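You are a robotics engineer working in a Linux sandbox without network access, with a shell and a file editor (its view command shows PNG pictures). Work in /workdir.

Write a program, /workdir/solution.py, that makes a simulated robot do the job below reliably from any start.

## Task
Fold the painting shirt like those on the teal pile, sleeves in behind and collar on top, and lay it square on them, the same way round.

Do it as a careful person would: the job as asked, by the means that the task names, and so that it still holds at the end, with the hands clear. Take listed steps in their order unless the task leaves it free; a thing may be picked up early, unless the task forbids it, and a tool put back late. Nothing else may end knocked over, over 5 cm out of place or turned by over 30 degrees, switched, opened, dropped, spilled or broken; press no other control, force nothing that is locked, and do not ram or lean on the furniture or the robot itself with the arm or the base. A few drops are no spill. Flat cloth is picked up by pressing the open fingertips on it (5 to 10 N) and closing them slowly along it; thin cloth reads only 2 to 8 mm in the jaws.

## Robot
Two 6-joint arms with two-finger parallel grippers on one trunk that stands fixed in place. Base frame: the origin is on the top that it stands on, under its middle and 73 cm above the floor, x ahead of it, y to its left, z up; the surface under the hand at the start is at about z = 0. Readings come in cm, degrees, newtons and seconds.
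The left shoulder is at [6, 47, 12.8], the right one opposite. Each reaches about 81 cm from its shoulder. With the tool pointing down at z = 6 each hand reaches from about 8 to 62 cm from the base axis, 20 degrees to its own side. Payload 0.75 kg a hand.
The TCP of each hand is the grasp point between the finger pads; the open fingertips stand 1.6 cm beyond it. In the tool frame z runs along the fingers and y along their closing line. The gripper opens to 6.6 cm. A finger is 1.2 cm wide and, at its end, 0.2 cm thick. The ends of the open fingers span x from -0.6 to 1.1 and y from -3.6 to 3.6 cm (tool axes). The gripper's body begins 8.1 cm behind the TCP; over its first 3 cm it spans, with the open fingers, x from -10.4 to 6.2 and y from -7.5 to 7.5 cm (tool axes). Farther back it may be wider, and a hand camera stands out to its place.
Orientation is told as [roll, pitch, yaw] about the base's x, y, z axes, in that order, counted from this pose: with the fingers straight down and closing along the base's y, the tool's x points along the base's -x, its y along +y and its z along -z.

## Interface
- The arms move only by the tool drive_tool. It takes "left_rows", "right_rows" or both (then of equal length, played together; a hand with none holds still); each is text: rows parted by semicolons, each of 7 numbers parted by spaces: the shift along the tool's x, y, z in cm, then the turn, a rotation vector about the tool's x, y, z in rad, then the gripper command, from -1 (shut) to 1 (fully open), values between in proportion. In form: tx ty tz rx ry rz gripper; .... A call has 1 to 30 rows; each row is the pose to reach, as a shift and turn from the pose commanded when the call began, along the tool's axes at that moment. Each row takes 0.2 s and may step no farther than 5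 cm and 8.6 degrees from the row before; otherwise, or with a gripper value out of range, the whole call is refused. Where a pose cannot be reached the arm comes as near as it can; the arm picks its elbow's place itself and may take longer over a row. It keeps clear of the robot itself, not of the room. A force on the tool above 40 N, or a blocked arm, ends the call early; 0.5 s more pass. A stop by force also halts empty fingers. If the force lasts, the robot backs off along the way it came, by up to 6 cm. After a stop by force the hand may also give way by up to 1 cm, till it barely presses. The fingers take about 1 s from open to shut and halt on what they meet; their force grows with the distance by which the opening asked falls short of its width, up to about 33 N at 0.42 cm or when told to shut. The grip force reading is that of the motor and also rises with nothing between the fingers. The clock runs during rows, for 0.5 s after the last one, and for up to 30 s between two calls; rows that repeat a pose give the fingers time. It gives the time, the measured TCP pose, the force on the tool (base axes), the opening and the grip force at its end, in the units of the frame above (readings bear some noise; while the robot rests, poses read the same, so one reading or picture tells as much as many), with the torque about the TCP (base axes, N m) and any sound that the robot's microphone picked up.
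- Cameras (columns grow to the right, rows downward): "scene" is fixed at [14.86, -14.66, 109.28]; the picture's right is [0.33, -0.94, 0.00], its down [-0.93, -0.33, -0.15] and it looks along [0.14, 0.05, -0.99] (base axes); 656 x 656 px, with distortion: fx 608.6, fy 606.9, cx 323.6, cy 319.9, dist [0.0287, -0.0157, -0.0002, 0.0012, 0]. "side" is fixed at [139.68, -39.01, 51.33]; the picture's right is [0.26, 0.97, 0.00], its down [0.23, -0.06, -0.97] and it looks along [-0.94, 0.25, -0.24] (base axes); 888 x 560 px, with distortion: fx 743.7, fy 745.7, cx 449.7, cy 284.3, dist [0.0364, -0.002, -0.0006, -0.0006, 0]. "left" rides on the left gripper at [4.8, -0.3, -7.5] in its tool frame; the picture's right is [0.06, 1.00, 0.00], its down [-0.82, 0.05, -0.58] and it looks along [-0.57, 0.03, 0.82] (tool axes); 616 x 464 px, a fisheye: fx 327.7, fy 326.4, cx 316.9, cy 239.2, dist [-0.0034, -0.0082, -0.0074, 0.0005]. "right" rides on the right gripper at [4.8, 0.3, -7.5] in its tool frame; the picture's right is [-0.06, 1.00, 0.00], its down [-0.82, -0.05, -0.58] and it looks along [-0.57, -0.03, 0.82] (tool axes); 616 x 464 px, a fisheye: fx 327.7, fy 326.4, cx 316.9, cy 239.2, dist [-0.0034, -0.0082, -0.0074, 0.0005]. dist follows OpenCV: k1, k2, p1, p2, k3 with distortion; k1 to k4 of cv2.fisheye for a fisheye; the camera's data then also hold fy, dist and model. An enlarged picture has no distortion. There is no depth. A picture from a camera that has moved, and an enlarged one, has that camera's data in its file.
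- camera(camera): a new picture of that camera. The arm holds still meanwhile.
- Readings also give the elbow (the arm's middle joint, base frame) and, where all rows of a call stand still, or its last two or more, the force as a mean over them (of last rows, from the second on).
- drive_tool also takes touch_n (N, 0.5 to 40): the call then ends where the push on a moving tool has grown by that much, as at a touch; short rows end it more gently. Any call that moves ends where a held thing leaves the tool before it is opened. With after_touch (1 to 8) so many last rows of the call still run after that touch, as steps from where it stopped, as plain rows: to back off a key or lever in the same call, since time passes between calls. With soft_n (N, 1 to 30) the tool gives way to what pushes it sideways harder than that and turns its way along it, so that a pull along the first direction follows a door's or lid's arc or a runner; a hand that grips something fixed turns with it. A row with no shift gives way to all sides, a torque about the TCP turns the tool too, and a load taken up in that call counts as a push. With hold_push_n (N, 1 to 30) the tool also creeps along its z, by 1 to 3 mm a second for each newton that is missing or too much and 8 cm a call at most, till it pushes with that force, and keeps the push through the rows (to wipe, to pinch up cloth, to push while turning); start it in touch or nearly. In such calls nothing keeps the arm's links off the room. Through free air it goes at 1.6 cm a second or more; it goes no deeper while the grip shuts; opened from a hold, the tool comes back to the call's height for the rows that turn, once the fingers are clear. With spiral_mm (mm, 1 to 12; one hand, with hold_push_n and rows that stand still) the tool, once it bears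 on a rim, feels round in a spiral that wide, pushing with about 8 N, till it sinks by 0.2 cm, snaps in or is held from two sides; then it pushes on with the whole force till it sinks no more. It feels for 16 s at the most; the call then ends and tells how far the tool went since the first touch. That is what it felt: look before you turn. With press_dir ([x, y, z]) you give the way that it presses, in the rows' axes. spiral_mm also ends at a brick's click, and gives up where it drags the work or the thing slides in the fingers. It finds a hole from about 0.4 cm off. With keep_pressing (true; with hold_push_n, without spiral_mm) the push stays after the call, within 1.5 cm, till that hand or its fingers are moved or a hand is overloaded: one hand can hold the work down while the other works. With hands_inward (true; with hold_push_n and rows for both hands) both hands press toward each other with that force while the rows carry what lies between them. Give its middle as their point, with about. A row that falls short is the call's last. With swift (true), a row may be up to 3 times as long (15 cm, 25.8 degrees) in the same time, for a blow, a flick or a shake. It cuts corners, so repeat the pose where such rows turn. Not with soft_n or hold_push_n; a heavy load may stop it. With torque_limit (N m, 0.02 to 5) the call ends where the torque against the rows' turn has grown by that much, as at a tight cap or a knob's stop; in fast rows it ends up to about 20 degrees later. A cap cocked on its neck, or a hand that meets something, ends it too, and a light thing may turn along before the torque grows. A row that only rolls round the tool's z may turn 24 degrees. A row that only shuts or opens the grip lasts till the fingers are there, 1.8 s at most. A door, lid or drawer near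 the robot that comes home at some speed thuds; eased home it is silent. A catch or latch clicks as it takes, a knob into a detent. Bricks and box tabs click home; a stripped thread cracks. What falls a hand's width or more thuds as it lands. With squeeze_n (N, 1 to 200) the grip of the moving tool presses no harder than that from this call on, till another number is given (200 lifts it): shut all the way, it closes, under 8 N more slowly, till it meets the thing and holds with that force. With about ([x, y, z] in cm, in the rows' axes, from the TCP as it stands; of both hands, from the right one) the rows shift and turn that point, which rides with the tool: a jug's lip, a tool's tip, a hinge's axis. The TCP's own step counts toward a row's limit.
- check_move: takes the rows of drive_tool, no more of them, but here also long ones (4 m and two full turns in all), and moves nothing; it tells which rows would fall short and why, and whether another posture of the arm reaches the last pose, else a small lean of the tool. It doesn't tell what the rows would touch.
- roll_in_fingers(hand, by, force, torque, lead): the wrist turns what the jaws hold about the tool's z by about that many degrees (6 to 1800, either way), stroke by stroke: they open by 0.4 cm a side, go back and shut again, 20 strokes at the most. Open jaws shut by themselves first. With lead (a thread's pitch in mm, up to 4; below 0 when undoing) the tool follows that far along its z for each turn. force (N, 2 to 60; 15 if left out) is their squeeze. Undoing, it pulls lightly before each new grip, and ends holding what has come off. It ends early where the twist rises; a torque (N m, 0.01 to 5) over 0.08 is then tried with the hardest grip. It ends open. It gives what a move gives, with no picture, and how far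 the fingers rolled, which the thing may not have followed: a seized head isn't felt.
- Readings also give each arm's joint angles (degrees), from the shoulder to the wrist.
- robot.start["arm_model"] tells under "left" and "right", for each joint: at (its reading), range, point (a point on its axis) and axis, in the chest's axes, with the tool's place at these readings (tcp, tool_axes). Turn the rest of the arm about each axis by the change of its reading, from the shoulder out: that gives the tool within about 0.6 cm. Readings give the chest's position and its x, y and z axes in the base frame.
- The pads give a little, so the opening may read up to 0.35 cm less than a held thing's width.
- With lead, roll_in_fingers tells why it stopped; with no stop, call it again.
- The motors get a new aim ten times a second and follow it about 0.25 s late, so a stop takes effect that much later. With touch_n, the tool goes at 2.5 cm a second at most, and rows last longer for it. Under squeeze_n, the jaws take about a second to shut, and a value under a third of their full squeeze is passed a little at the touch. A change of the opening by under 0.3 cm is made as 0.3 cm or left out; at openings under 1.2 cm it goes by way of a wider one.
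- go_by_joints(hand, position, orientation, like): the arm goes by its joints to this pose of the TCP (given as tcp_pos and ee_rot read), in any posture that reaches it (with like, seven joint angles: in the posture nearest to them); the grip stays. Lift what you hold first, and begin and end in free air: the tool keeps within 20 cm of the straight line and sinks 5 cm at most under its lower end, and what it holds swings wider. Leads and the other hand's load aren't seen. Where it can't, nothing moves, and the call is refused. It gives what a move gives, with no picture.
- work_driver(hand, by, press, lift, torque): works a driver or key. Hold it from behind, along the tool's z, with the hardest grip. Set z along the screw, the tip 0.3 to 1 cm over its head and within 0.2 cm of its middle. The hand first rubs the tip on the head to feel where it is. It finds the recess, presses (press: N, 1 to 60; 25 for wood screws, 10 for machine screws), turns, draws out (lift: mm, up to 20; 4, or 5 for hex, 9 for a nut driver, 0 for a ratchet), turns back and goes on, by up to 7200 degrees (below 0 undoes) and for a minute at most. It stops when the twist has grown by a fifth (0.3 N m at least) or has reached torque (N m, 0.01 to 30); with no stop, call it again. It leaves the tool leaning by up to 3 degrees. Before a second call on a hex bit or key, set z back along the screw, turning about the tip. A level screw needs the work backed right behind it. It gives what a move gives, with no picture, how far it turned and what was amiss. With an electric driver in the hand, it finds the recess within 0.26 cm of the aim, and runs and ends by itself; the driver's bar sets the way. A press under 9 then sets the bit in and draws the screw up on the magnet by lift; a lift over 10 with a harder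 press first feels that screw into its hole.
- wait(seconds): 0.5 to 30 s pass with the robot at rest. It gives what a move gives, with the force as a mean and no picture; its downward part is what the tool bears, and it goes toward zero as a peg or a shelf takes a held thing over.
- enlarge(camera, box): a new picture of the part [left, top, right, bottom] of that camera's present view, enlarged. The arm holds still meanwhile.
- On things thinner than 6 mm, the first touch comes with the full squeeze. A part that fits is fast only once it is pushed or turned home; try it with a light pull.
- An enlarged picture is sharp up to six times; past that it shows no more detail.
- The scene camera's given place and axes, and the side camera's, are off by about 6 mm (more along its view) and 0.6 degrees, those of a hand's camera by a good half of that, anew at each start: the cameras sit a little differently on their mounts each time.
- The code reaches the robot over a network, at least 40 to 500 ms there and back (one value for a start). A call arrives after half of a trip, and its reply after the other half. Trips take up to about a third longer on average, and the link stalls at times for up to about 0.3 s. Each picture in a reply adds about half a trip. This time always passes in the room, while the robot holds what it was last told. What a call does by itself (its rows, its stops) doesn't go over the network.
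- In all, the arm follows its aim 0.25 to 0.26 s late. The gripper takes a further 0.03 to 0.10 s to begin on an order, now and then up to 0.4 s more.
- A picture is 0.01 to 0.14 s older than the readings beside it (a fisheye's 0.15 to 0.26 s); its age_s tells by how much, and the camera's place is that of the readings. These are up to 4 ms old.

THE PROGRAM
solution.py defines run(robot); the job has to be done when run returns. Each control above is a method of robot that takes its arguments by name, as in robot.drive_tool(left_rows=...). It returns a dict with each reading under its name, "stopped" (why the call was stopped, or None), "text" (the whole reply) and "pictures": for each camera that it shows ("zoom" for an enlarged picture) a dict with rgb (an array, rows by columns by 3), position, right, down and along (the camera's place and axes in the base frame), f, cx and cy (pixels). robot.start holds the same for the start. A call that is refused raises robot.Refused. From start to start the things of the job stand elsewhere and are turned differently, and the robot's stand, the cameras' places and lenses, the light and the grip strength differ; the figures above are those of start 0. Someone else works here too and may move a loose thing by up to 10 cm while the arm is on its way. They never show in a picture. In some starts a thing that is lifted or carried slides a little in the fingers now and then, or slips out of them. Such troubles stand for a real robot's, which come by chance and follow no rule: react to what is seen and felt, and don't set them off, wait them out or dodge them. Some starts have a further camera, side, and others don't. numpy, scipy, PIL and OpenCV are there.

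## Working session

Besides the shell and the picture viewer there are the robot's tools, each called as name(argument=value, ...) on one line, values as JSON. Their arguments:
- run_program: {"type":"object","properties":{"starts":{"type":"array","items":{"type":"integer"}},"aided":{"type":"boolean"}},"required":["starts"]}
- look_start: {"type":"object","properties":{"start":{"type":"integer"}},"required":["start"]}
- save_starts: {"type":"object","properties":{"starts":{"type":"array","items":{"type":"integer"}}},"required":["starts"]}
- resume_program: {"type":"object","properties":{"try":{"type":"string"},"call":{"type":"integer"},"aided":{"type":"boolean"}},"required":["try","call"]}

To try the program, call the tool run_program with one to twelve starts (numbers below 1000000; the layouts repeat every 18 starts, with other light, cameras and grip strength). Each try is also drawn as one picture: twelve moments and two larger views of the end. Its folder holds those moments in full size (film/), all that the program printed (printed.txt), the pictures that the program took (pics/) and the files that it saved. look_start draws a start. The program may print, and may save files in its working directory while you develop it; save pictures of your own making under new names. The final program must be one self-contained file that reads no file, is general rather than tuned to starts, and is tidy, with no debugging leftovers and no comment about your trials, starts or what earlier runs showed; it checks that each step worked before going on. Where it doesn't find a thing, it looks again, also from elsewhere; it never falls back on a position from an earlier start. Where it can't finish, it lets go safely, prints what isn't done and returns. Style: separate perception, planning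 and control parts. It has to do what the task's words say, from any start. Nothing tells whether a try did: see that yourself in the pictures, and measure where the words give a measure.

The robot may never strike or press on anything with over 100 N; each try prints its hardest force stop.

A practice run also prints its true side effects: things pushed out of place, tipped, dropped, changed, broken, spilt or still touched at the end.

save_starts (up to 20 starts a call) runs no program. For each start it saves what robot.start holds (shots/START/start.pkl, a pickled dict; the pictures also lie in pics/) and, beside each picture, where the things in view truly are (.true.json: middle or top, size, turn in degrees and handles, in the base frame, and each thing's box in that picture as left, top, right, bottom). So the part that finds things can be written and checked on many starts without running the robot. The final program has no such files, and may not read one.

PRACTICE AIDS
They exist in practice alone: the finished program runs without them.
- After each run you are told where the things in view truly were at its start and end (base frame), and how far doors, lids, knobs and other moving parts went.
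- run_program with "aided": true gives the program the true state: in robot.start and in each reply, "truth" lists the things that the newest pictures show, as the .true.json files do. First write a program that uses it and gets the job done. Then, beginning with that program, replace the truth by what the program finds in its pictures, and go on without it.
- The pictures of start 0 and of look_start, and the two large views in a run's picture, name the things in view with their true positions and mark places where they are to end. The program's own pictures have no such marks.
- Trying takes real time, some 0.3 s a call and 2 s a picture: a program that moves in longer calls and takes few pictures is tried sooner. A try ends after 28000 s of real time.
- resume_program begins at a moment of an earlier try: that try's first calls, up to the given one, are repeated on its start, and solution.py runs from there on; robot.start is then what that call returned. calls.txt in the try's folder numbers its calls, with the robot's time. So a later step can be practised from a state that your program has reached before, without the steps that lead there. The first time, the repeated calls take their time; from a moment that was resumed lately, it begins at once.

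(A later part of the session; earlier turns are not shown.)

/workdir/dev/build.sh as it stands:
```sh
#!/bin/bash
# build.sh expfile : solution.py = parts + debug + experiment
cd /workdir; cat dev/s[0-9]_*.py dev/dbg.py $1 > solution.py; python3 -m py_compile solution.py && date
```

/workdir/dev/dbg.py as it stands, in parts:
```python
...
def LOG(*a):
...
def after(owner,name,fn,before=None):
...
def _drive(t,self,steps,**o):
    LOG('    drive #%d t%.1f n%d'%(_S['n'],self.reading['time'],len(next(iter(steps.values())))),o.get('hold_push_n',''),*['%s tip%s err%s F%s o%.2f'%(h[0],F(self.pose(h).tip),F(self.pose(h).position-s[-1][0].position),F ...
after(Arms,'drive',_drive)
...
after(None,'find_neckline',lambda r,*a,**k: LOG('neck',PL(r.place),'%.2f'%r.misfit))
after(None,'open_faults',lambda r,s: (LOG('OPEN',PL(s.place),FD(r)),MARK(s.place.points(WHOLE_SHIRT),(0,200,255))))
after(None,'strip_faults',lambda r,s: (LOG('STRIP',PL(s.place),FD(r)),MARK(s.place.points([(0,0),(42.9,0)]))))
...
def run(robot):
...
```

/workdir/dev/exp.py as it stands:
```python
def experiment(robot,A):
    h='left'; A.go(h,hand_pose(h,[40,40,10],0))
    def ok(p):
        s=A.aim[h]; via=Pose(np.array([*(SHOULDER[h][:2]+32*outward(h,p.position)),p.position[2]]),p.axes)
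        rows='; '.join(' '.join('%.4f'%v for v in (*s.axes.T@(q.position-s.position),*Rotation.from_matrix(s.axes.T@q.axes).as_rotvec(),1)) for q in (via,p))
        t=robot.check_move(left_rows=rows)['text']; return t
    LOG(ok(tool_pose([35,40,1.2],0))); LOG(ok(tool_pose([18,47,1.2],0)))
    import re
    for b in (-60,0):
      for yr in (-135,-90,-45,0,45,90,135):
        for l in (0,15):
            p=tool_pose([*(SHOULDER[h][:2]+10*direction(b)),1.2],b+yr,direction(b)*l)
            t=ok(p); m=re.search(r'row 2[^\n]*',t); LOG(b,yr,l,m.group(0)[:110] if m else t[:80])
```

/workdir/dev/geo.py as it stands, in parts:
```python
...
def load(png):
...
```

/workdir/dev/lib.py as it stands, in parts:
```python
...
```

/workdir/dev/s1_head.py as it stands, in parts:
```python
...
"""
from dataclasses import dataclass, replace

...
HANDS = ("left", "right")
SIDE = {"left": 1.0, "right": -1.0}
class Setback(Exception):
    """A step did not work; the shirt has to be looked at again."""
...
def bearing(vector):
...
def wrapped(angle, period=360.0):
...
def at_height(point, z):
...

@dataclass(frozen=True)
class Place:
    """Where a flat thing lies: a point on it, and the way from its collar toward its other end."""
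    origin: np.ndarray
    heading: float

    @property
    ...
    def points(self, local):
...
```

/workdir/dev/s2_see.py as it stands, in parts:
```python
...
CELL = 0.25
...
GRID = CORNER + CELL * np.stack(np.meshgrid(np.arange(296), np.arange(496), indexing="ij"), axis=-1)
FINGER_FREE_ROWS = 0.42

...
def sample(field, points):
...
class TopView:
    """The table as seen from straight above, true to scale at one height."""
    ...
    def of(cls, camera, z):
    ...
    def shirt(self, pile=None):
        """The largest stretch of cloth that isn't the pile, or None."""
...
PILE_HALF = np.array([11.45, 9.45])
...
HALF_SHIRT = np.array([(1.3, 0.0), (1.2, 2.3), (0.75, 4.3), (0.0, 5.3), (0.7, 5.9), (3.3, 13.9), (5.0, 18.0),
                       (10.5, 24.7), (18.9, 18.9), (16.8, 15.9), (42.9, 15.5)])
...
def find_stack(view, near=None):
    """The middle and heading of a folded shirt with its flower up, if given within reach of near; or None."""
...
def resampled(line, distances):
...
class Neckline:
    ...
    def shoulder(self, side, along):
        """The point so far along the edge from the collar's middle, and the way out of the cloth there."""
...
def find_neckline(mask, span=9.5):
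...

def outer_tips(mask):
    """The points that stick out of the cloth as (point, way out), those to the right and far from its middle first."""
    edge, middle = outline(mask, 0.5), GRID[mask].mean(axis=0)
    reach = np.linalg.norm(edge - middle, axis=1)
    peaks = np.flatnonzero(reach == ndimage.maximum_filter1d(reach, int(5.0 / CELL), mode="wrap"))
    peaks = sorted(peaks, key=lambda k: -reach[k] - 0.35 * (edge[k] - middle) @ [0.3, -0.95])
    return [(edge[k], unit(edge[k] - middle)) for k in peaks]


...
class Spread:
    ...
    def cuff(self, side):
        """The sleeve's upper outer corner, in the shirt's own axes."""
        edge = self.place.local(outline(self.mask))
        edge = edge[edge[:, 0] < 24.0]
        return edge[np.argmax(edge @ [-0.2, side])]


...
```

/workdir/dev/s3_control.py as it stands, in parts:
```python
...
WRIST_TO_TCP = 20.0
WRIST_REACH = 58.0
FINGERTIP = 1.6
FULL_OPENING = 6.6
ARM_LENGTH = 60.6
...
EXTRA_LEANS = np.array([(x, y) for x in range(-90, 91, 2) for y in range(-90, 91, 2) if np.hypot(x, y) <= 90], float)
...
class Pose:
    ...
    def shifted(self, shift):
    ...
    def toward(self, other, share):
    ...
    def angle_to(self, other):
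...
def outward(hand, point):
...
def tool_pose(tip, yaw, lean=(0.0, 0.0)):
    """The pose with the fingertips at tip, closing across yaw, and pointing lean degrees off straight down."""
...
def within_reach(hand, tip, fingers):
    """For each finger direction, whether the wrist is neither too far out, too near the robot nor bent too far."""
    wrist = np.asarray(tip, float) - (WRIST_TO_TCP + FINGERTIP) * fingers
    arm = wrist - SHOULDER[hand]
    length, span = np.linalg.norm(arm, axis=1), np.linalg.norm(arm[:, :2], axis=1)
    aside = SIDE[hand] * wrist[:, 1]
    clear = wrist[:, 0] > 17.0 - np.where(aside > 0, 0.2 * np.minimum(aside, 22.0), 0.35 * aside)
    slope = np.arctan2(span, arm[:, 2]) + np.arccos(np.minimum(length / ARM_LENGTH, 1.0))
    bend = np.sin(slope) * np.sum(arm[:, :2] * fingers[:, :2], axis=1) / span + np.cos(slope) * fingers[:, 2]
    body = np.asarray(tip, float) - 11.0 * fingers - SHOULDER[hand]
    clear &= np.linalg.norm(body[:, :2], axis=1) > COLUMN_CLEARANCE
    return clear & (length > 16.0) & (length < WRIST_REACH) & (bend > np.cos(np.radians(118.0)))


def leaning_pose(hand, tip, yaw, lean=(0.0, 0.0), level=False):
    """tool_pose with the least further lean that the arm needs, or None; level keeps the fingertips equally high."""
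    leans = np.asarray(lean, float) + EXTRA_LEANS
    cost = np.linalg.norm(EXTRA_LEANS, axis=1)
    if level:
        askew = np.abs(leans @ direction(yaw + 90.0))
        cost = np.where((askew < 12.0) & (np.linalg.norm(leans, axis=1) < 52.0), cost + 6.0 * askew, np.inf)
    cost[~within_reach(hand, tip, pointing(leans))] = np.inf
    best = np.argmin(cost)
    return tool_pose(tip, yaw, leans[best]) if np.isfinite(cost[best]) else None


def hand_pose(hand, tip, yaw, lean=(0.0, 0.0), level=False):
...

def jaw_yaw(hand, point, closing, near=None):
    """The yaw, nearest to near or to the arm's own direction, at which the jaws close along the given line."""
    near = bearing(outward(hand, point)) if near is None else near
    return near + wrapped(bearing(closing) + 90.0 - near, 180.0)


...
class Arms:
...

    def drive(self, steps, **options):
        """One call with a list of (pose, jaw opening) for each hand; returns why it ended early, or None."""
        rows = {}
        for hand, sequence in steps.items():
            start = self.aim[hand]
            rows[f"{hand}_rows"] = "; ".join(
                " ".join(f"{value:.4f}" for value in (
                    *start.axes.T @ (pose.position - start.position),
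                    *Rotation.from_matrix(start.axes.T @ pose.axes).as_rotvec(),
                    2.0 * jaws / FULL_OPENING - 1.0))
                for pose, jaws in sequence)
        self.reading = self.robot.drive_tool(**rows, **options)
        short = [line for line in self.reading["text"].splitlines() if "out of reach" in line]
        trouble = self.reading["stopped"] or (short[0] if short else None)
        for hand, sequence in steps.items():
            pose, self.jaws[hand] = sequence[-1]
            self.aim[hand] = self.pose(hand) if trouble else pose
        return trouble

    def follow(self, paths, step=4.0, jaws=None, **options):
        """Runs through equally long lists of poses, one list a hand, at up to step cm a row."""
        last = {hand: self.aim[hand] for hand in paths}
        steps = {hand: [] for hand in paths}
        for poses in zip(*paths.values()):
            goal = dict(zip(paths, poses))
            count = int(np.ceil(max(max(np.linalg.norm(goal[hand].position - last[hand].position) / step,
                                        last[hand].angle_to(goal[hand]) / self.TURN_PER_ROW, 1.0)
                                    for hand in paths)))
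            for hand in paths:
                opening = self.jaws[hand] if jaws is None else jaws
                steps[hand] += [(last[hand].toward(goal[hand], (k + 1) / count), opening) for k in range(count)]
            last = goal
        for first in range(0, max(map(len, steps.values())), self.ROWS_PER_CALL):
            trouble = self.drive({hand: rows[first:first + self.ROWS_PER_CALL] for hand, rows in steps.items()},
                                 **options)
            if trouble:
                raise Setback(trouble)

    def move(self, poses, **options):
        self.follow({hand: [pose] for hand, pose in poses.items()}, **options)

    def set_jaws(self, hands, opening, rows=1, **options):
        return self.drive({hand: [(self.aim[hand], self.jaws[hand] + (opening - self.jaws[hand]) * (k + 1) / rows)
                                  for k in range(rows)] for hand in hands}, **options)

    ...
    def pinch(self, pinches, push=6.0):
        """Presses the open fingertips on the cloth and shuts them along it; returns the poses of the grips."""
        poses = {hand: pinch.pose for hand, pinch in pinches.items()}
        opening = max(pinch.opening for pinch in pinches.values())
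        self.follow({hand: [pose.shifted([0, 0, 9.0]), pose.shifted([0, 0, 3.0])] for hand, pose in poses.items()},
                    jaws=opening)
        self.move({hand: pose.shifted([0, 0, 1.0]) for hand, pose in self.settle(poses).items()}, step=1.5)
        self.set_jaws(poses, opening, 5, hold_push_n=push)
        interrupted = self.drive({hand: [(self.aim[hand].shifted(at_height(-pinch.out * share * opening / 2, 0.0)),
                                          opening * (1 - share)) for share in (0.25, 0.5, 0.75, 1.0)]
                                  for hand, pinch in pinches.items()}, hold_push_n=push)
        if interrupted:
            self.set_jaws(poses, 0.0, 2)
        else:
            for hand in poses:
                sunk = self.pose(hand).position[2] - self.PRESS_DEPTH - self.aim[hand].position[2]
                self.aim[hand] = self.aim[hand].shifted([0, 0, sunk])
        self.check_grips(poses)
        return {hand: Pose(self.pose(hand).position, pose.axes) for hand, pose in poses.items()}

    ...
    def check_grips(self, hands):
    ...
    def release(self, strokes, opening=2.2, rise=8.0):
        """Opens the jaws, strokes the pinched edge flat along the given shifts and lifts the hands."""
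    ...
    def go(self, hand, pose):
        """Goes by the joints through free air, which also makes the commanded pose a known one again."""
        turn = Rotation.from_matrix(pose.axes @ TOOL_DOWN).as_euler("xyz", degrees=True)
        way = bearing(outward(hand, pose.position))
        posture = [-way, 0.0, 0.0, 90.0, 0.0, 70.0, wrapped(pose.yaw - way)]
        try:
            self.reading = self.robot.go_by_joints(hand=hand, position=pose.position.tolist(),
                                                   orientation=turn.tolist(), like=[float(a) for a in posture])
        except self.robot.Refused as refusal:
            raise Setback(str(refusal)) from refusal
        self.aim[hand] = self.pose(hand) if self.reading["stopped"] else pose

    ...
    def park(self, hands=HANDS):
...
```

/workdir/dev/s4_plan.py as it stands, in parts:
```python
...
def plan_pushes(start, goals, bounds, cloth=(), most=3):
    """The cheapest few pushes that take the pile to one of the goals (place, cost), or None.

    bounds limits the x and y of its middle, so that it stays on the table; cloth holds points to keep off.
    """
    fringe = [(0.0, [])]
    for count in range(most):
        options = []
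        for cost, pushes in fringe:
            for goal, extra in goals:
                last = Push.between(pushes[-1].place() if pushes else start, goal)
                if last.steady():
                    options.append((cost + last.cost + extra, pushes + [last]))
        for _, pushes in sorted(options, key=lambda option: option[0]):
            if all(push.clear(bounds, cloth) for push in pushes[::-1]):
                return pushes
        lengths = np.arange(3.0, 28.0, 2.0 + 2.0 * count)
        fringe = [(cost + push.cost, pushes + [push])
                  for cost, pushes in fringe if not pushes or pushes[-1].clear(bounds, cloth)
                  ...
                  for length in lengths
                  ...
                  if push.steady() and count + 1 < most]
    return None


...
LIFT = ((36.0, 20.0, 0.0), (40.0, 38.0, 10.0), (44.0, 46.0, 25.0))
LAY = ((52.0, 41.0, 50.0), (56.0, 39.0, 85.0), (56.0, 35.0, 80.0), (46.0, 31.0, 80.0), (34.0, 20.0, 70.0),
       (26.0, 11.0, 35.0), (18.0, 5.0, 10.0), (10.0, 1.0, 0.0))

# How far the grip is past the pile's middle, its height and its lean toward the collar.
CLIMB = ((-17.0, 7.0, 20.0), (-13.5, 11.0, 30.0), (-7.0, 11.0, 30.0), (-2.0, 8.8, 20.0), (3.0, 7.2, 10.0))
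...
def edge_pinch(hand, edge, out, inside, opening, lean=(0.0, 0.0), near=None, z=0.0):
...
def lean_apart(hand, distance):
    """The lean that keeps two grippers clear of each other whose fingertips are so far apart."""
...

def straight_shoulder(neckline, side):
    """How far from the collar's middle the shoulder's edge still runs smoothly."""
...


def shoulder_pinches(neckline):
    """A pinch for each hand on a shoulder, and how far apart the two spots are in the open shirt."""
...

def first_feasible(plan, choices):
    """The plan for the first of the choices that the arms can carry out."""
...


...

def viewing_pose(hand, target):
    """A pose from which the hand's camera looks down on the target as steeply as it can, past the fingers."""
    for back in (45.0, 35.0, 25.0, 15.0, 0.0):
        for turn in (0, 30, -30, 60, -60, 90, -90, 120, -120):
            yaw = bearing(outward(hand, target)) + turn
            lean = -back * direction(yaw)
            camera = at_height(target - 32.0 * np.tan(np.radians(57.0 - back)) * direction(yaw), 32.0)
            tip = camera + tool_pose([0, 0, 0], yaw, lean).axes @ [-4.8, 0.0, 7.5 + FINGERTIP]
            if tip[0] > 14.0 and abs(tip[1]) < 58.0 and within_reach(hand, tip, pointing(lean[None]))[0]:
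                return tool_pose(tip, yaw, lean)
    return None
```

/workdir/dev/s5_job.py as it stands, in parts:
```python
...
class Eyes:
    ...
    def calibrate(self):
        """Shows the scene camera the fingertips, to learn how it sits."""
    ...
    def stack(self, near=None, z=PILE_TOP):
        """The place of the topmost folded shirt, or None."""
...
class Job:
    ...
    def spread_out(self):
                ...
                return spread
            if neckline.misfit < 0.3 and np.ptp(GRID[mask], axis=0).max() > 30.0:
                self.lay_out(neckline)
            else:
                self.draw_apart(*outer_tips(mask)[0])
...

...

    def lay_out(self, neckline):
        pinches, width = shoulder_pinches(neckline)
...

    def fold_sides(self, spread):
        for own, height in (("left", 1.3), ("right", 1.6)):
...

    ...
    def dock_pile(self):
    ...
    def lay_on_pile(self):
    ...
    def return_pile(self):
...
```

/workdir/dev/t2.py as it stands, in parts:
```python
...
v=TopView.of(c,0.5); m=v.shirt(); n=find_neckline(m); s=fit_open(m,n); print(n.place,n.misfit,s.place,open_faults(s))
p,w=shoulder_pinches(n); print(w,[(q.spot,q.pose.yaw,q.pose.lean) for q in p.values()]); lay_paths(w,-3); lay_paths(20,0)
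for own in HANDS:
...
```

View /workdir/dev/m2.png

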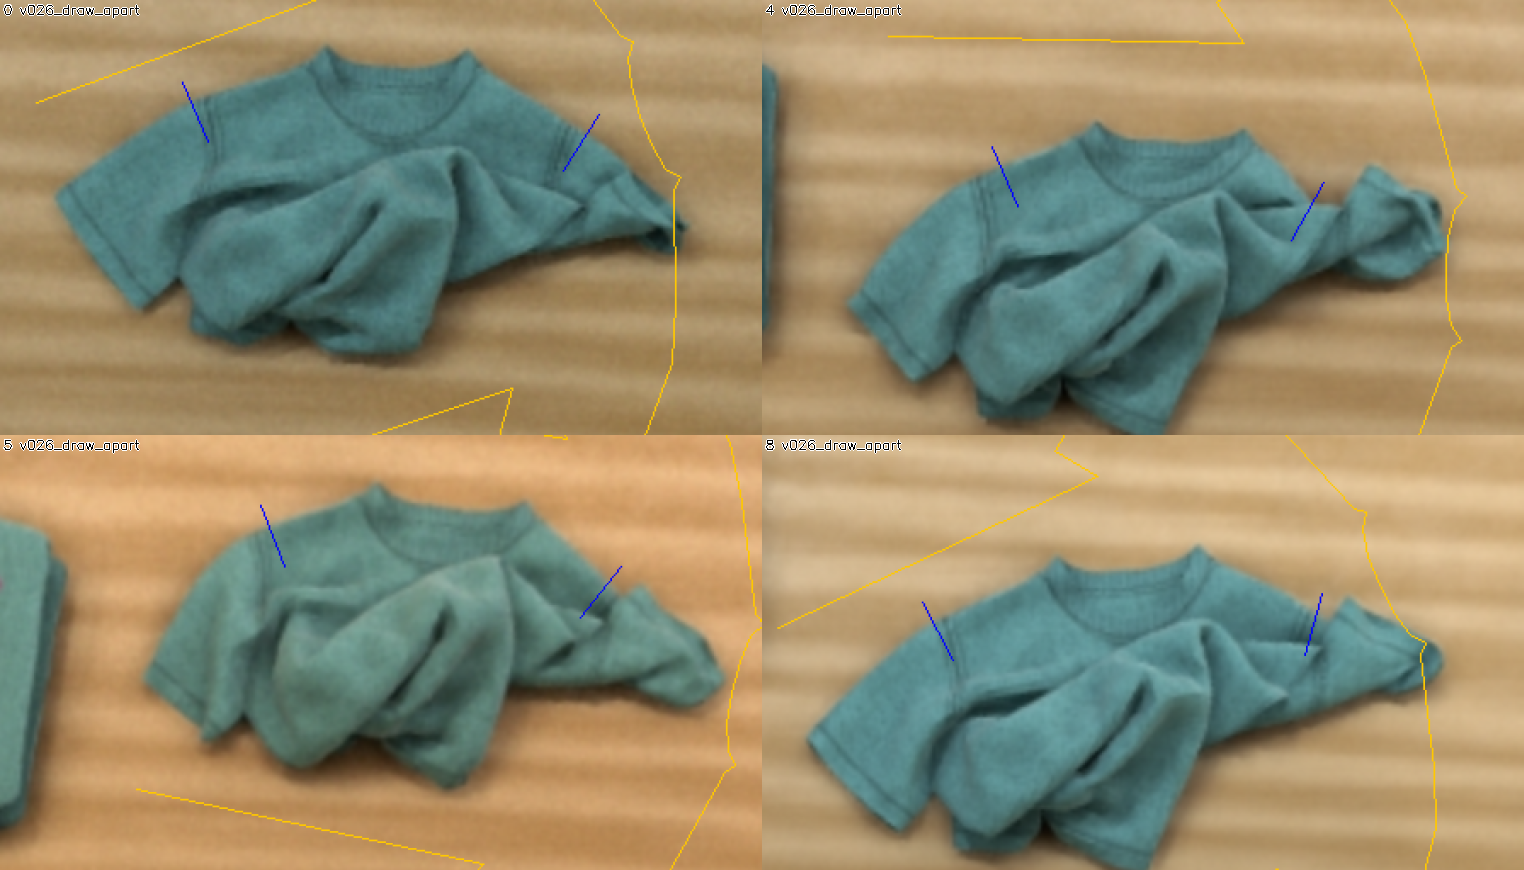

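View /workdir/dev/m1.png

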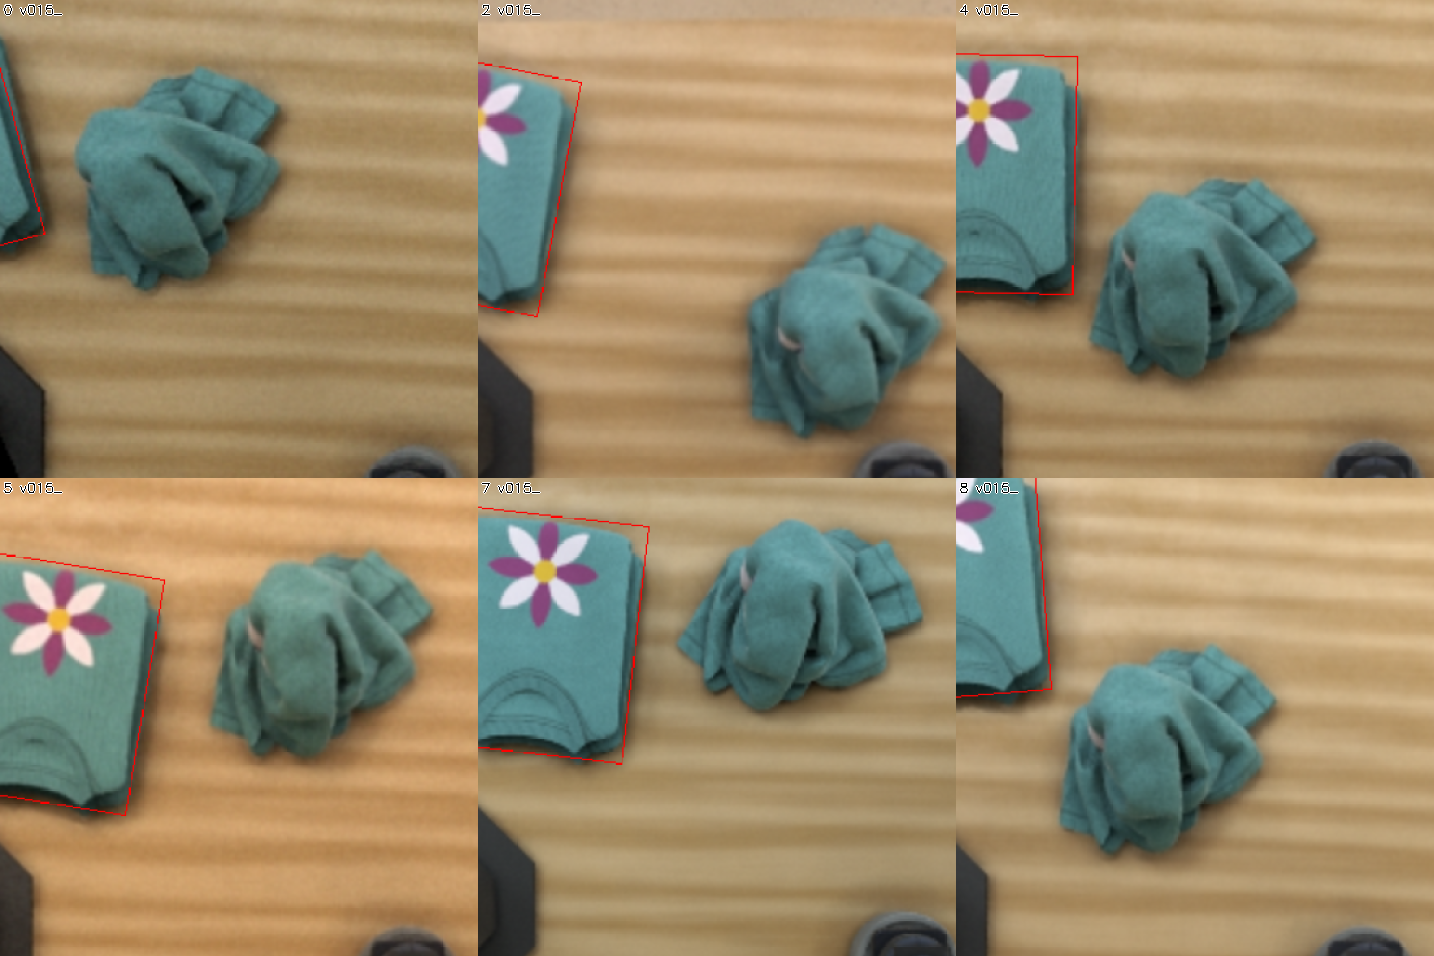

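```bash
cd /workdir; python3 dev/mont.py dev/m1.png 2 616 runs/040_start7/pics/035_right.png runs/040_start7/pics/000_right.png; cat runs/040_start7/pics/035_right.json | tr -d ' \n' | cut -c1-600
```

```text
{"position":[35.86,-21.53,31.45],"right":[-0.958,-0.2857,-0.0279],"down":[-0.277,0.9455,-0.1713],"along":[0.0753,-0.1564,-0.9848],"f":327.7,"cx":316.9,"cy":239.2,"fy":326.4,"dist":[-0.0034,-0.0082,-0.0074,0.0005],"model":"fisheye","age_s":0.166}
```

View /workdir/dev/m1.png

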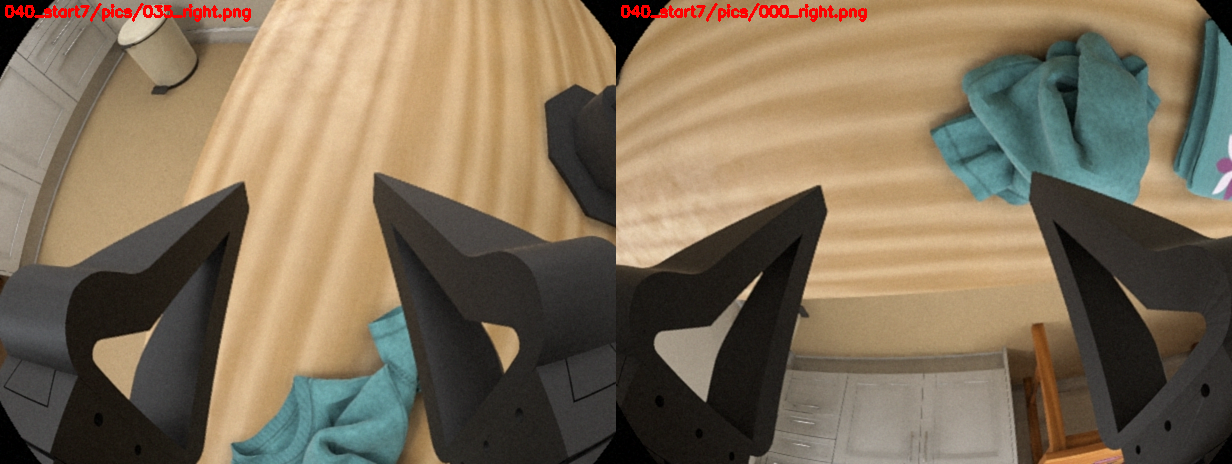

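```bash
cd /workdir; for s in 0 3 4 8; do sed -n 17,40p runs/040_start$s/calls.txt | tr '\n' ';' | sed 's/drive_tool/d/g; s/go_by_joints/go/g'; echo; done; grep -h "^==\|END" runs/040_start*/log.txt | tr '\n' ';'
```

```text
17 40.0 s go;18 41.6 s d;19 42.9 s d;20 44.7 s d;21 46.3 s d;22 52.0 s d;23 58.2 s d;24 60.2 s d;25 63.0 s go;26 63.3 s camera;27 65.8 s go;28 67.9 s go;29 69.5 s d;30 70.8 s d;31 72.6 s d;32 74.2 s d;33 78.5 s d;34 83.8 s d;
17 37.2 s go;18 38.6 s d;19 39.7 s d;20 41.3 s d;21 42.7 s d;22 45.5 s d;23 47.4 s d;24 49.2 s d;25 51.0 s go;26 51.1 s camera;27 53.5 s go;28 55.4 s go;29 56.9 s d;30 57.9 s d;31 59.5 s d;32 60.9 s d;33 65.0 s d;34 71.6 s d;35 72.8 s d;36 79.7 s d;37 81.7 s d;38 84.4 s go;39 86.7 s go;40 86.8 s camera;
17 35.6 s go;18 37.0 s d;19 38.0 s d;20 39.5 s d;21 40.9 s d;22 43.7 s d;23 45.5 s d;24 47.3 s d;25 49.1 s go;26 49.1 s camera;27 51.5 s go;28 53.4 s go;29 54.8 s d;30 55.7 s d;31 57.3 s d;32 59.0 s d;33 62.8 s d;34 69.5 s d;35 70.5 s d;36 71.8 s d;37 73.8 s d;38 76.5 s go;39 78.7 s go;40 78.8 s camera;
17 35.4 s go;18 36.8 s d;19 37.8 s d;20 39.4 s d;21 40.8 s d;22 45.9 s d;23 47.2 s d;24 49.1 s d;25 51.7 s go;26 51.8 s camera;27 54.1 s go;28 56.0 s go;29 57.4 s d;30 58.4 s d;31 60.0 s d;32 61.4 s d;33 65.2 s d;34 70.2 s d;
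== draw_apart #16 t37 real 55;== lay_out #26 t63 real 399;END #34 real 558;== draw_apart #16 t33 real 44;== lay_out #26 t52 real 324;END #34 real 491;END #16 real 45;== draw_apart #16 t38 real 52;== lay_out #32 t68 real 307;END #40 real 525;== draw_apart #16 t33 real 42;== lay_out #26 t49 real 175;END #34 real 491;== draw_apart #16 t34 real 46;== lay_out #26 t51 real 216;== draw_apart #40 t87 real 676;END #46 real 725;== draw_apart #16 t33 real 42;== lay_out #26 t49 real 269;== lay_out #40 t79 real 569;END #48 real 691;== draw_apart #16 t36 real 54;== lay_out #26 t54 real 287;END #34 real 491;== draw_apart #16 t35 real 46;== lay_out #32 t65 real 346;END #40 real 524;== draw_apart #16 t35 real 44;== lay_out #32 t59 real 285;END #40 real 542;== draw_apart #16 t33 real 48;== lay_out #26 t52 real 304;END #34 real 500;== draw_apart #16 t36 real 47;== lay_out #26 t57 real 324;END #34 real 500;
```

```bash
cd /workdir; python3 - <<'E'
import pickle
s=pickle.load(open('shots/0/start.pkl','rb'))
m=s['arm_model']['right']
print(type(m), m.keys() if isinstance(m,dict) else '')
for k,v in m.items(): print(k,v)
E
```

```text
<class 'dict'> dict_keys(['at', 'range', 'point', 'axis', 'slides', 'tcp', 'tool_axes'])
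at [0.04, -3.9, 0.0, 99.08, -0.17, 85.45, -0.23]
range [[-175.0, 175.0], [-104.0, 70.0], [0.0, 0.0], [2.0, 178.0], [-175.0, 175.0], [-105.0, 126.0], [-175.0, 175.0]]
point [[6.0, -47.0, -4.8], [6.0, -47.0, 0.0], [6.0, -47.0, 0.0], [9.9, -47.0, 30.34], [29.82, -46.99, 28.53], [39.78, -46.98, 27.63], [39.66, -47.01, 17.16]]
axis [[0.0, 0.0, 1.0], [-0.0006, 1.0, 0.0], [0.0, 0.0, 0.0], [-0.0006, 1.0, 0.0], [0.9959, 0.0006, -0.0902], [-0.0009, 1.0, -0.0029], [-0.011, -0.0029, -0.9999]]
slides [False, False, False, False, False, False, False]
tcp [39.57, -47.04, 7.66]
tool_axes [[-0.9999, -0.004, 0.0102], [-0.0041, 1.0, -0.0029], [-0.0102, -0.0029, -0.9999]]
```

```bash
cd /workdir/dev; cat > t3.py <<'E'
from lib import *
def rough(view,neck,side,along,inside=2.5):
    p,out=neck.shoulder(side,along); t=np.array([-out[1],out[0]])
    zone=p-np.arange(0.9,inside+0.8,0.25)[:,None,None]*out+np.arange(-1.0,1.01,0.25)[None,:,None]*t
    sh=sample(ndimage.gaussian_filter(view.shade,1.0),zone)
    return np.ptp(sh)
for s in (0,1,2,3,4,5,8,9,11):
    f=sorted(glob.glob('/workdir/runs/040_start%d/pics/*scene.png'%s))[5]
    v=TopView.of(load(f),0.5); m=v.shirt(find_stack(TopView.of(load(f),4.2))); n=find_neckline(m)
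    print(s,*['%d: '%side+' '.join('%2d'%(100*rough(v,n,side,a)) for a in np.arange(7.5,17,1))+' st%.1f'%straight_shoulder(n,side) for side in (1,-1)])
for s in (3,4):
    f=sorted(glob.glob('/workdir/runs/040_start%d/pics/*scene.png'%s))[6]
    v=TopView.of(load(f),0.5); m=v.shirt(find_stack(TopView.of(load(f),4.2))); n=find_neckline(m)
    print(s,*['%d: '%side+' '.join('%2d'%(100*rough(v,n,side,a)) for a in np.arange(7.5,17,1))+' st%.1f'%straight_shoulder(n,side) for side in (1,-1)])
v=TopView.of(load(sorted(glob.glob('/workdir/runs/029_start0/pics/*scene.png'))[-1]),0.5); m=v.shirt(); n=find_neckline(m)
print(*['%d: '%side+' '.join('%2d'%(100*rough(v,n,side,a)) for a in np.arange(7.5,17,1))+' st%.1f'%straight_shoulder(n,side) for side in (1,-1)])
E
python3 t3.py
```

```text
0 1: 23 23 25 23 17 16 16 27 32 36 st16.0 -1: 23 19 21 21 20 16 17 18 24 23 st16.0
1 1: 24 36 38 42 42 45 46 59 50 55 st16.0 -1: 30 22 22 22 19 19 15 14 20 18 st16.0
2 1: 24 40 53 64 63 68 65 61 50 31 st16.0 -1: 27 14 13 13  7  7  7  9 16 15 st16.0
3 1: 22 57 70 68 43 36 41 30  7 12 st11.5 -1: 31 24 29 28 27 22 19 17 19 25 st16.0
4 1: 41 62 76 75 63 39 43 39 38 32 st12.5 -1: 35 26 28 28 25 17 15 13 20 23 st16.0
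5 1: 33 50 50 49 35 27 43 57 68 36 st14.5 -1: 34 23 27 27 23 17 14  9 24 24 st16.0
8 1: 22 26 25 27 23 26 40 55 55 50 st15.5 -1: 34 22 23 23 20 18 13 16 20 20 st16.0
9 1: 26 35 38 36 38 41 43 47 57 58 st16.0 -1: 29 20 21 20 17 17 15 14 20 20 st16.0
11 1: 24 52 80 74 60 50 14 36 50 36 st13.0 -1: 33 23 25 25 24 20 17 19 22 21 st16.0
3 1: 31 41 36 39 37 37 27 25 21 16 st16.0 -1: 33 32 32 37 32 32 27 29 24 31 st10.0
4 1: 19 19 17 14 14 16 25 25 27 24 st16.0 -1: 15 32 74 113 114 93 88 91 95 104 st11.5
1: 16 13 12 12 12 11 20 18 22 18 st16.0 -1: 16  8  7  9  8 18 34 38 35 32 st16.0
```

```bash
cd /workdir; python3 - <<'E'
def sub(f,old,new,end=None):
    s=open(f).read()
    if end: old=s[s.index(old):s.index(end,s.index(old))]
    assert s.count(old)==1,(f,old,s.count(old))
    open(f,'w').write(s.replace(old,new))
S2,S3,S4,S5=['dev/%s.py'%n for n in('s2_see','s3_control','s4_plan','s5_job')]
sub(S2,"FINGER_FREE_ROWS = 0.42","FINGER_FREE_ROWS = 0.36")
sub(S2,"""        edge = edge[edge[:, 0] < 24.0]
        return edge[np.argmax(edge @ [-0.2, side])]""","""        return edge[np.argmax(edge @ [-0.2, side] - 100.0 * (edge[:, 0] > 24.0))]""")
sub(S2,"def outer_tips(mask):",'''def clean_shoulder(view, neckline, side):
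    """How far from the collar's middle the shoulder runs straight, with no fold lying on it."""
    shade = ndimage.gaussian_filter(view.shade, 0.25 / CELL)
    strip = np.array([(-inward, aside) for inward in np.arange(0.9, 3.3, 0.25) for aside in np.arange(-1.0, 1.1, 0.25)])
    _, first = neckline.shoulder(side, 8.5)
    for along in np.arange(8.0, 16.1, 0.5):
        point, out = neckline.shoulder(side, along + 0.5)
        creased = np.ptp(sample(shade, Place(point, bearing(out)).points(strip))) > 0.45
        if creased or out @ first < np.cos(np.radians(24.0)):
            return along - 0.5
    return 16.0


def outer_tips(mask):''')
sub(S3,"wrist[:, 0] > 17.0 -","wrist[:, 0] > 17.5 -")
sub(S3,"""    leans = np.asarray(lean, float) + EXTRA_LEANS
""","""    way = bearing(outward(hand, tip))
    yaw = way + np.clip(yaw - way if abs(yaw - way) < 215.0 else wrapped(yaw - way), -WRIST_ROLL, WRIST_ROLL)
    leans = np.asarray(lean, float) + EXTRA_LEANS
""")
sub(S3,"WRIST_REACH = 58.0\n","WRIST_REACH = 58.0\nWRIST_ROLL = 163.0\n")
sub(S3,"def jaw_yaw(",'''def reachable(hand, pose):
    """The pose itself, or the same fingertips with the lean that the arm needs."""
    if within_reach(hand, pose.tip, pose.axes[None, :, 2])[0]:
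        return pose
    return leaning_pose(hand, pose.tip, pose.yaw, pose.lean) or pose


def jaw_yaw(''')
sub(S3,"    def drive(self, steps, **options):",'''    def drive(self, steps, **options):
        """One call with a list of (pose, jaw opening) for each hand; returns how many of the rows were run."""
        rows = {}
        for hand, sequence in steps.items():
            start = self.aim[hand]
            rows[f"{hand}_rows"] = "; ".join(
                " ".join(f"{value:.4f}" for value in (
                    *start.axes.T @ (pose.position - start.position),
                    *Rotation.from_matrix(start.axes.T @ pose.axes).as_rotvec(),
                    2.0 * jaws / FULL_OPENING - 1.0))
                for pose, jaws in sequence)
        self.reading = self.robot.drive_tool(**rows, **options)
        short = re.search(r"(\\w+) hand out of reach.*?row (\\d+)", self.reading["text"])
        done = int(short[2]) if short else len(next(iter(steps.values())))
        for hand, sequence in steps.items():
            pose, self.jaws[hand] = sequence[done - 1]
            self.aim[hand] = self.pose(hand) if self.reading["stopped"] or (short and short[1] == hand) else pose
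        return done

    def subdivided(self, stops, step):
        """The stops, each a pose for every hand, with as many more between them as rows of that length need."""
        last, rows = self.aim, []
        for stop in stops:
            count = int(np.ceil(max(max(np.linalg.norm(pose.position - last[hand].position) / step,
                                        last[hand].angle_to(pose) / self.TURN_PER_ROW, 1.0)
                                    for hand, pose in stop.items()) - 1e-6))
            rows += [{hand: last[hand].toward(pose, (k + 1) / count) for hand, pose in stop.items()}
                     for k in range(count)]
            last = stop
        return rows

    def follow(self, paths, step=4.0, jaws=None, **options):
        """Runs through equally long lists of poses, one list a hand, at about step cm a row."""
        stops = self.subdivided([dict(zip(paths, poses)) for poses in zip(*paths.values())], step)
        stops = [{hand: reachable(hand, pose) for hand, pose in stop.items()} for stop in stops]
        shortfalls = 0
        while stops:
            stops = self.subdivided(stops, min(step + 1.5, 4.9))
            rows = stops[:self.ROWS_PER_CALL]
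            done = self.drive({hand: [(row[hand], self.jaws[hand] if jaws is None else jaws) for row in rows]
                               for hand in paths}, **options)
            shortfalls += done < len(rows)
            if self.reading["stopped"] or shortfalls > 6:
                raise Setback(self.reading["stopped"] or "the way is out of reach")
            stops = stops[done:]

''',"    def move(self")
sub(S3,"        return self.drive({hand: [(self.aim[hand], self.jaws[hand] + (opening - self.jaws[hand]) * (k + 1) / rows)\n                                  for k","        self.drive({hand: [(self.aim[hand], self.jaws[hand] + (opening - self.jaws[hand]) * (k + 1) / rows)\n                           for k")
sub(S3,"        interrupted = self.drive(",'''        done = self.drive({hand: [(self.aim[hand].shifted(at_height(-pinch.out * share * opening / 2, 0.0)),
                                   opening * (1 - share)) for share in (0.25, 0.5, 0.75, 1.0)]
                           for hand, pinch in pinches.items()}, hold_push_n=push)
        if done < 4 or self.reading["stopped"]:
''',"            self.set_jaws(poses, 0.0, 2)")
sub('dev/s1_head.py',"from dataclasses import dataclass, replace","import re\nfrom dataclasses import dataclass")
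sub('dev/s1_head.py',"\n\n\n\n\n@dataclass","\n\n\n@dataclass")
sub(S4,"def straight_shoulder(",'''def shoulder_pinches(neckline, reaches):
    """A pinch for each hand on the shoulders, so far along them, and how far out it is in the open shirt."""
    edges = sorted(((*neckline.shoulder(side, along), along) for side, along in reaches.items()),
                   key=lambda edge: -edge[0][1])
    apart = np.linalg.norm(edges[0][0] - edges[1][0]) - 2.0
    pinches, offsets = {}, {}
    for hand, (point, out, along) in zip(HANDS, edges):
        pinches[hand] = edge_pinch(hand, point, out, 2.6, 4.4, lean_apart(hand, apart), near=-75.0 * SIDE[hand])
        offsets[hand] = SIDE[hand] * (resampled(HALF_SHIRT, [along])[0, 1] - 0.5)
    return pinches, offsets


def lay_paths(offsets, middle, stages):
    """From the table up, out and back down, with the shoulders held taut."""
    apart = offsets["left"] - offsets["right"]
    return {hand: [hand_pose(hand, [x, middle + offset, z], -90.0 * SIDE[hand],
                             lean_apart(hand, apart) * np.cos(np.radians(lean)) + [lean, 0.0])
                   for x, z, lean in stages]
            for hand, offset in offsets.items()}


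''',"def first_feasible")
sub(S4,"LAY = ((52.0",'''SWING = ((52.0, 41.0, 50.0), (56.0, 39.0, 85.0), (56.0, 35.0, 80.0), (46.0, 31.0, 80.0), (34.0, 20.0, 70.0))
NEAR_LAY = SWING + ((26.0, 11.0, 35.0), (18.0, 5.0, 10.0), (10.0, 1.0, 0.0))
FAR_LAY = SWING + ((28.0, 12.0, 40.0), (22.0, 6.0, 15.0), (16.0, 1.0, 0.0))

''',"# How far the grip is past")
sub(S4,"def viewing_pose(",'''def viewing_pose(hand, target):
    """A pose from which the hand's camera looks down on the target past the fingers, widest along x if it can."""
    for forward in (0.0, 12.0, 24.0, 36.0):
        for yaw in -SIDE[hand] * np.array([90.0, 60.0, 30.0, 0.0]):
            lean = forward * outward(hand, target)
            axes = tool_pose([0, 0, 0], yaw, lean).axes
            sight = axes @ [-np.sin(np.radians(8.0)), 0.0, np.cos(np.radians(8.0))]
            tip = at_height(target, 0.0) - 44.0 * sight + axes @ [-4.8, 0.0, 7.5 + FINGERTIP]
            if tip[0] > 12.0 and abs(tip[1]) < 58.0 and within_reach(hand, tip, axes[None, :, 2])[0]:
                return tool_pose(tip, yaw, lean)
    return None
#END''',"    return None\n") if False else None
s=open(S4).read(); s=s[:s.index("def viewing_pose(")]+'''def viewing_pose(hand, target):
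    """A pose from which the hand's camera looks down on the target past the fingers, widest along x if it can."""
    for forward in (0.0, 12.0, 24.0, 36.0):
        for yaw in -SIDE[hand] * np.array([90.0, 60.0, 30.0, 0.0]):
            lean = forward * outward(hand, target)
            axes = tool_pose([0, 0, 0], yaw, lean).axes
            sight = axes @ [-np.sin(np.radians(8.0)), 0.0, np.cos(np.radians(8.0))]
            tip = at_height(target, 0.0) - 44.0 * sight + axes @ [-4.8, 0.0, 7.5 + FINGERTIP]
            if tip[0] > 12.0 and abs(tip[1]) < 58.0 and within_reach(hand, tip, axes[None, :, 2])[0]:
                return tool_pose(tip, yaw, lean)
    return None
'''; open(S4,'w').write(s)
sub(S5,"self.lay_out(neckline)\n","self.lay_out(view, neckline)\n")
sub(S5,"    def lay_out(",'''    def lay_out(self, view, neckline):
        """Lifts the shirt by its shoulders and lays it down again; far off if it is held too narrowly to lie open."""
        reaches = {side: clean_shoulder(view, neckline, side) for side in (1, -1)}
        wide = min(reaches.values()) >= 13.5
        pinches, offsets = shoulder_pinches(neckline, dict.fromkeys(reaches, min(reaches.values())) if wide else reaches)
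        grips = self.pinch(pinches)
        corners = self.pile.points(PILE_HALF * [[-1, -1], [0, -1]])
        middle = np.clip(corners[:, 1].min() - 29.0, -3.0, 0.0)
        self.arms.follow({hand: [hand_pose(hand, at_height(grips[hand].tip, 8.0), grips[hand].yaw, grips[hand].lean)]
                          + path for hand, path in lay_paths(offsets, middle, LIFT).items()})
        self.arms.check_grips(HANDS)
        self.arms.follow(lay_paths(offsets, middle, NEAR_LAY if wide else FAR_LAY), step=3.0)
        self.arms.release({hand: [-3.5, 2.4 * SIDE[hand]] for hand in HANDS}, opening=2.6)

''',"    def fold_sides")
sub(S5,"neckline.misfit < 0.3 and","neckline.misfit < 0.33 and")
sub('dev/dbg.py',"for h,s in steps.items()],t or '')","for h,s in steps.items()],self.reading['stopped'] or '',*[l for l in self.reading['text'].splitlines() if 'out of reach' in l])")
sub('dev/dbg.py',"after(None,'open_faults'","after(None,'clean_shoulder',lambda r,v,n,s: LOG('  clean',s,r))\nafter(None,'open_faults'")
sub('dev/t2.py',"p,w=shoulder_pinches(n); print(w,[(q.spot,q.pose.yaw,q.pose.lean) for q in p.values()]); lay_paths(w,-3); lay_paths(20,0)","p,w=shoulder_pinches(n,{s:clean_shoulder(v,n,s) for s in (1,-1)}); print(w,[(q.spot,q.pose.yaw,q.pose.lean) for q in p.values()]); lay_paths(w,-3,LIFT+NEAR_LAY); lay_paths({'left':7,'right':-14},0,FAR_LAY)")
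E
cd dev; python3 t2.py | tail -n 12 | cut -c1-250
```

```text
Place(origin=array([4.86140634, 2.80846734]), heading=np.float64(-2.1729168525923814)) 0.15543726689785303 Place(origin=array([4.87502203, 3.50354312]), heading=np.float64(-1.1340491604341871)) {'body': np.float64(0.0), 'sleeves': np.float64(0.1875),
{'left': np.float64(14.382839743588383), 'right': np.float64(-14.382839743588383)} [(array([11.12944827, 17.1601495 ]), np.float64(-107.79656315283559), array([-12., -36.])), (array([ 10.98406232, -11.05970248]), np.float64(111.86696361889648), array
[(array([15.9, 25.5]), 5, array([0., 0.])), (array([42.5, 17. ]), 41, array([32., 40.]))]
[(array([ 18.3, -17.8]), -7, array([0., 0.])), (array([ 43.8, -11.5]), -43, array([ 28., -26.]))]
Place(origin=array([6.19536268, 2.1590326 ]), heading=np.float64(2.877752369574817)) {'width': np.float64(0.13636363636363505), 'bulge': np.float64(0.5000000000000002), 'dent': np.float64(1.1333333333333335), 'length': np.float64(0.13333333333333286)
Packet(place=Place(origin=array([40.27020771,  2.90690734]), heading=np.float64(-177.89132835823318)), half=array([10.30627977,  9.65041883]), sticking_out=np.float64(0.48035195932033936), hollow=np.float64(1.9279740220213846), flower=array([ 4.66208
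92.10867164176682 [(array([30.,  3.,  2.]), 92), (array([30.,  3.,  2.]), 92), (array([15.,  2.,  2.]), 84), (array([15.,  4.,  2.]), 83), (array([16.,  7.,  2.]), 74), (array([16.,  9.,  2.]), 64), (array([18., 11.,  2.]), 55), (array([19., 13.,  2.
[ 16. -15.  34.] 90 [0. 0.]
[ 26. -22.  33.] 90 [ 7. 10.]
[35. 49. 34.] -90 [0. 0.]
[ 34. -26.  34.] 90 [9. 7.]
52
```

```bash
cd /workdir; cat > dev/exp.py <<'E'
def experiment(robot):
    j=Job(robot); j.arms.park(); j.eyes.calibrate(); j.pile=j.eyes.stack()
    j.dock_pile(); j.lay_on_pile(); j.return_pile(); j.arms.park(); robot.enlarge(camera='scene',box=[0,170,330,500]); robot.wait(seconds=0.5)
E
dev/build.sh dev/exp.py
```

```text
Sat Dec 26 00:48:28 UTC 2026
```

resume_program(try="031_start0", call=58, aided=true)

```text
start 0: the program ran to its end; ended at 251 s after 56 calls; force stops 0; side effects: none; picture: runs/041_start0/film.png
truly, at the start (base frame, cm): teal painting shirt middle [31.2, 23.9, 3.2], its own corners (two of the hem, then the upper outer ends) [[23.6, 21.7, 0.1], [30.5, 24.1, 0.1], [38.2, 15.3, 0.1], [24.2, 30.2, 0.1]], the middle of its top edge [39.9, 23.5, 0.5], 20% lying open; folded teal shirt middle [34.0, 47.7, 3.1], turned 104.0 degrees; folded teal shirt middle [33.0, 46.5, 1.0], turned 101.0 degrees
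truly, at the end (base frame, cm): teal painting shirt middle [33.1, 48.7, 5.4], its own corners (two of the hem, then the upper outer ends) [[23.2, 39.6, 5.9], [21.3, 54.1, 3.5], [30.3, 49.6, 5.9], [35.7, 52.1, 4.7]], the middle of its top edge [23.8, 46.7, 5.6], 28% lying open; folded teal shirt middle [33.9, 46.4, 3.1], turned 105.0 degrees; folded teal shirt middle [31.9, 46.4, 1.0], turned 103.0 degrees
```

```bash
cd /workdir; cut -c1-190 runs/041_start0/log.txt; B=8,58,-16,66 S=0.75 C=3 python3 dev/b.py 041 _ 99
```

```text
    drive #3 t140.8 n1  l tip[29.3,56.1,30.2] err[0.4,0.1,-0.8] F[1.0,0.0,-5.0] o0.00 r tip[30.1,-47.9,27.1] err[0.2,0.0,-0.9] F[-1.0,0.0,-5.0] o0.00 
calib 2 [-0.13,-0.16,-0.28,-0.2,0.28,-0.45] raw [[-5.1,-1.8],[-2.2,-8.8]] res [[-1.2,2.6],[0.9,-3.6]]
    drive #14 t172.1 n1  l tip[29.3,56.1,30.2] err[0.3,0.1,-0.8] F[1.0,0.0,-3.0] o6.60 r tip[30.1,-48.1,27.2] err[0.2,-0.1,-0.8] F[2.0,-1.0,-1.0] o6.56 
stack [34.0,48.1,14.7] true ['[33.0,46.5,11.0]', '[34.0,47.7,14.0]']
== dock_pile #15 t172 real 37
look #16 area 371 true mid[38.5,1.4,1.7] corners[[49.5,7.7,1.2],[47.3,-5.1,0.3],[39.9,0.8,2.0],[35.2,-1.4,0.8]] neck[49.2,1.5,0.8] top4.5 open0.26
PACKET [39.6,2.1,-178.2] [20.3,19.2] length 1.18 width 0.15 sticking out 0.33 hollow 0.50 off the middle 0.28
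stack [34.0,48.1,14.7] true ['[33.0,46.5,11.0]', '[34.0,47.7,14.0]']
pushes w-90 s-7 l13 t55 c-4.4 ->[41.0,38.0,70.0]
    drive #19 t177.9 n5  l tip[26.3,59.8,1.4] err[-0.1,0.0,0.2] F[-0.0,2.0,4.0] o6.60 
    drive #20 t183.6 n24  l tip[27.0,38.5,0.7] err[-0.0,0.0,-0.5] F[7.0,-2.0,-3.0] o6.60 
    drive #21 t185.0 n3  l tip[26.8,38.6,11.3] err[-0.2,0.1,-0.9] F[1.0,0.0,-5.0] o6.60 
stack [40.5,40.4,72.3] true ['[39.7,39.0,69.0]', '[40.4,39.8,72.0]']
== lay_on_pile #23 t187 real 52
look #24 area 371 true mid[38.5,1.4,1.7] corners[[49.5,7.7,1.2],[47.3,-5.1,0.3],[39.9,0.8,2.0],[35.2,-1.4,0.8]] neck[49.2,1.5,0.8] top4.5 open0.26
PACKET [39.6,2.1,-178.3] [20.4,19.2] length 1.15 width 0.14 sticking out 0.37 hollow 0.52 off the middle 0.27
    drive #26 t192.8 n4  l tip[29.5,1.9,2.8] err[-0.0,0.0,-0.2] F[-0.0,-2.0,3.0] o5.00 
    drive #27 t194.1 n2  l tip[29.5,1.7,1.2] err[-0.0,-0.1,0.2] F[0.0,-1.0,8.0] o5.00 
    drive #28 t195.8 n5 6.0 l tip[29.6,1.7,1.1] err[-0.0,-0.1,0.1] F[-0.0,0.0,8.0] o4.98 
    drive #29 t197.4 n4 6.0 l tip[31.6,1.7,1.2] err[-0.4,-0.2,0.1] F[-7.0,9.0,8.0] o0.40 
  pinched l[31.6,1.7,1.2] want[32.0,1.9] o0.40
    drive #30 t204.3 n30  l tip[31.8,22.1,1.8] err[-0.3,0.2,-0.0] F[-6.0,5.0,1.0] o0.32 
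    drive #31 t208.8 n18  l tip[42.2,47.8,6.0] err[-0.5,-0.3,-0.0] F[-7.0,-1.0,0.0] o0.32 
    drive #32 t209.8 n1  l tip[42.8,48.1,6.0] err[-0.4,-0.2,-0.0] F[-7.0,-1.0,-1.0] o0.32 
    drive #33 t211.0 n2  l tip[43.3,49.6,5.9] err[-0.3,-0.1,-0.1] F[-8.0,-1.0,-1.0] o3.00 
    drive #34 t212.8 n5  l tip[43.4,49.6,13.5] err[-0.1,-0.1,-1.5] F[1.0,-0.0,-5.0] o3.00 
== return_pile #34 t213 real 188
pushes w90 s1 l11 t-58 c6.3 ->[32.8,48.1,14.7]
    drive #38 t219.0 n5  l tip[51.2,30.5,1.0] err[-0.0,0.2,-0.2] F[1.0,-1.0,3.0] o6.60 
    drive #39 t224.7 n24  l tip[29.8,34.0,1.0] err[-0.3,0.3,-0.2] F[-5.0,4.0,2.0] o6.60 
    drive #40 t226.1 n3  l tip[30.0,33.9,11.1] err[-0.1,0.2,-1.1] F[1.0,-1.0,-5.0] o6.60 
  wrist shift [0.0,0.0,0.0] turn 0.0
stack [31.6,49.6,15.5] true ['[31.5,47.0,12.0]', '[33.3,47.6,14.0]']
pushes w-90 s9 l3 t-1 c-1.2 ->[32.8,46.9,14.7]
    drive #47 t237.2 n5  l tip[26.8,62.0,1.3] err[-0.1,0.0,0.1] F[2.0,1.0,3.0] o6.60 
    drive #48 t240.4 n12  l tip[28.1,59.1,1.0] err[-0.2,-0.3,-0.2] F[-4.0,-4.0,-0.0] o6.60 
    drive #49 t241.8 n3  l tip[28.1,59.1,11.2] err[-0.2,-0.3,-1.0] F[0.0,2.0,-4.0] o6.60 
  wrist shift [0.0,0.0,0.0] turn 0.0
stack [32.5,48.5,15.3] true ['[31.9,46.4,13.0]', '[33.9,46.4,15.0]']
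END #56 real 292
```

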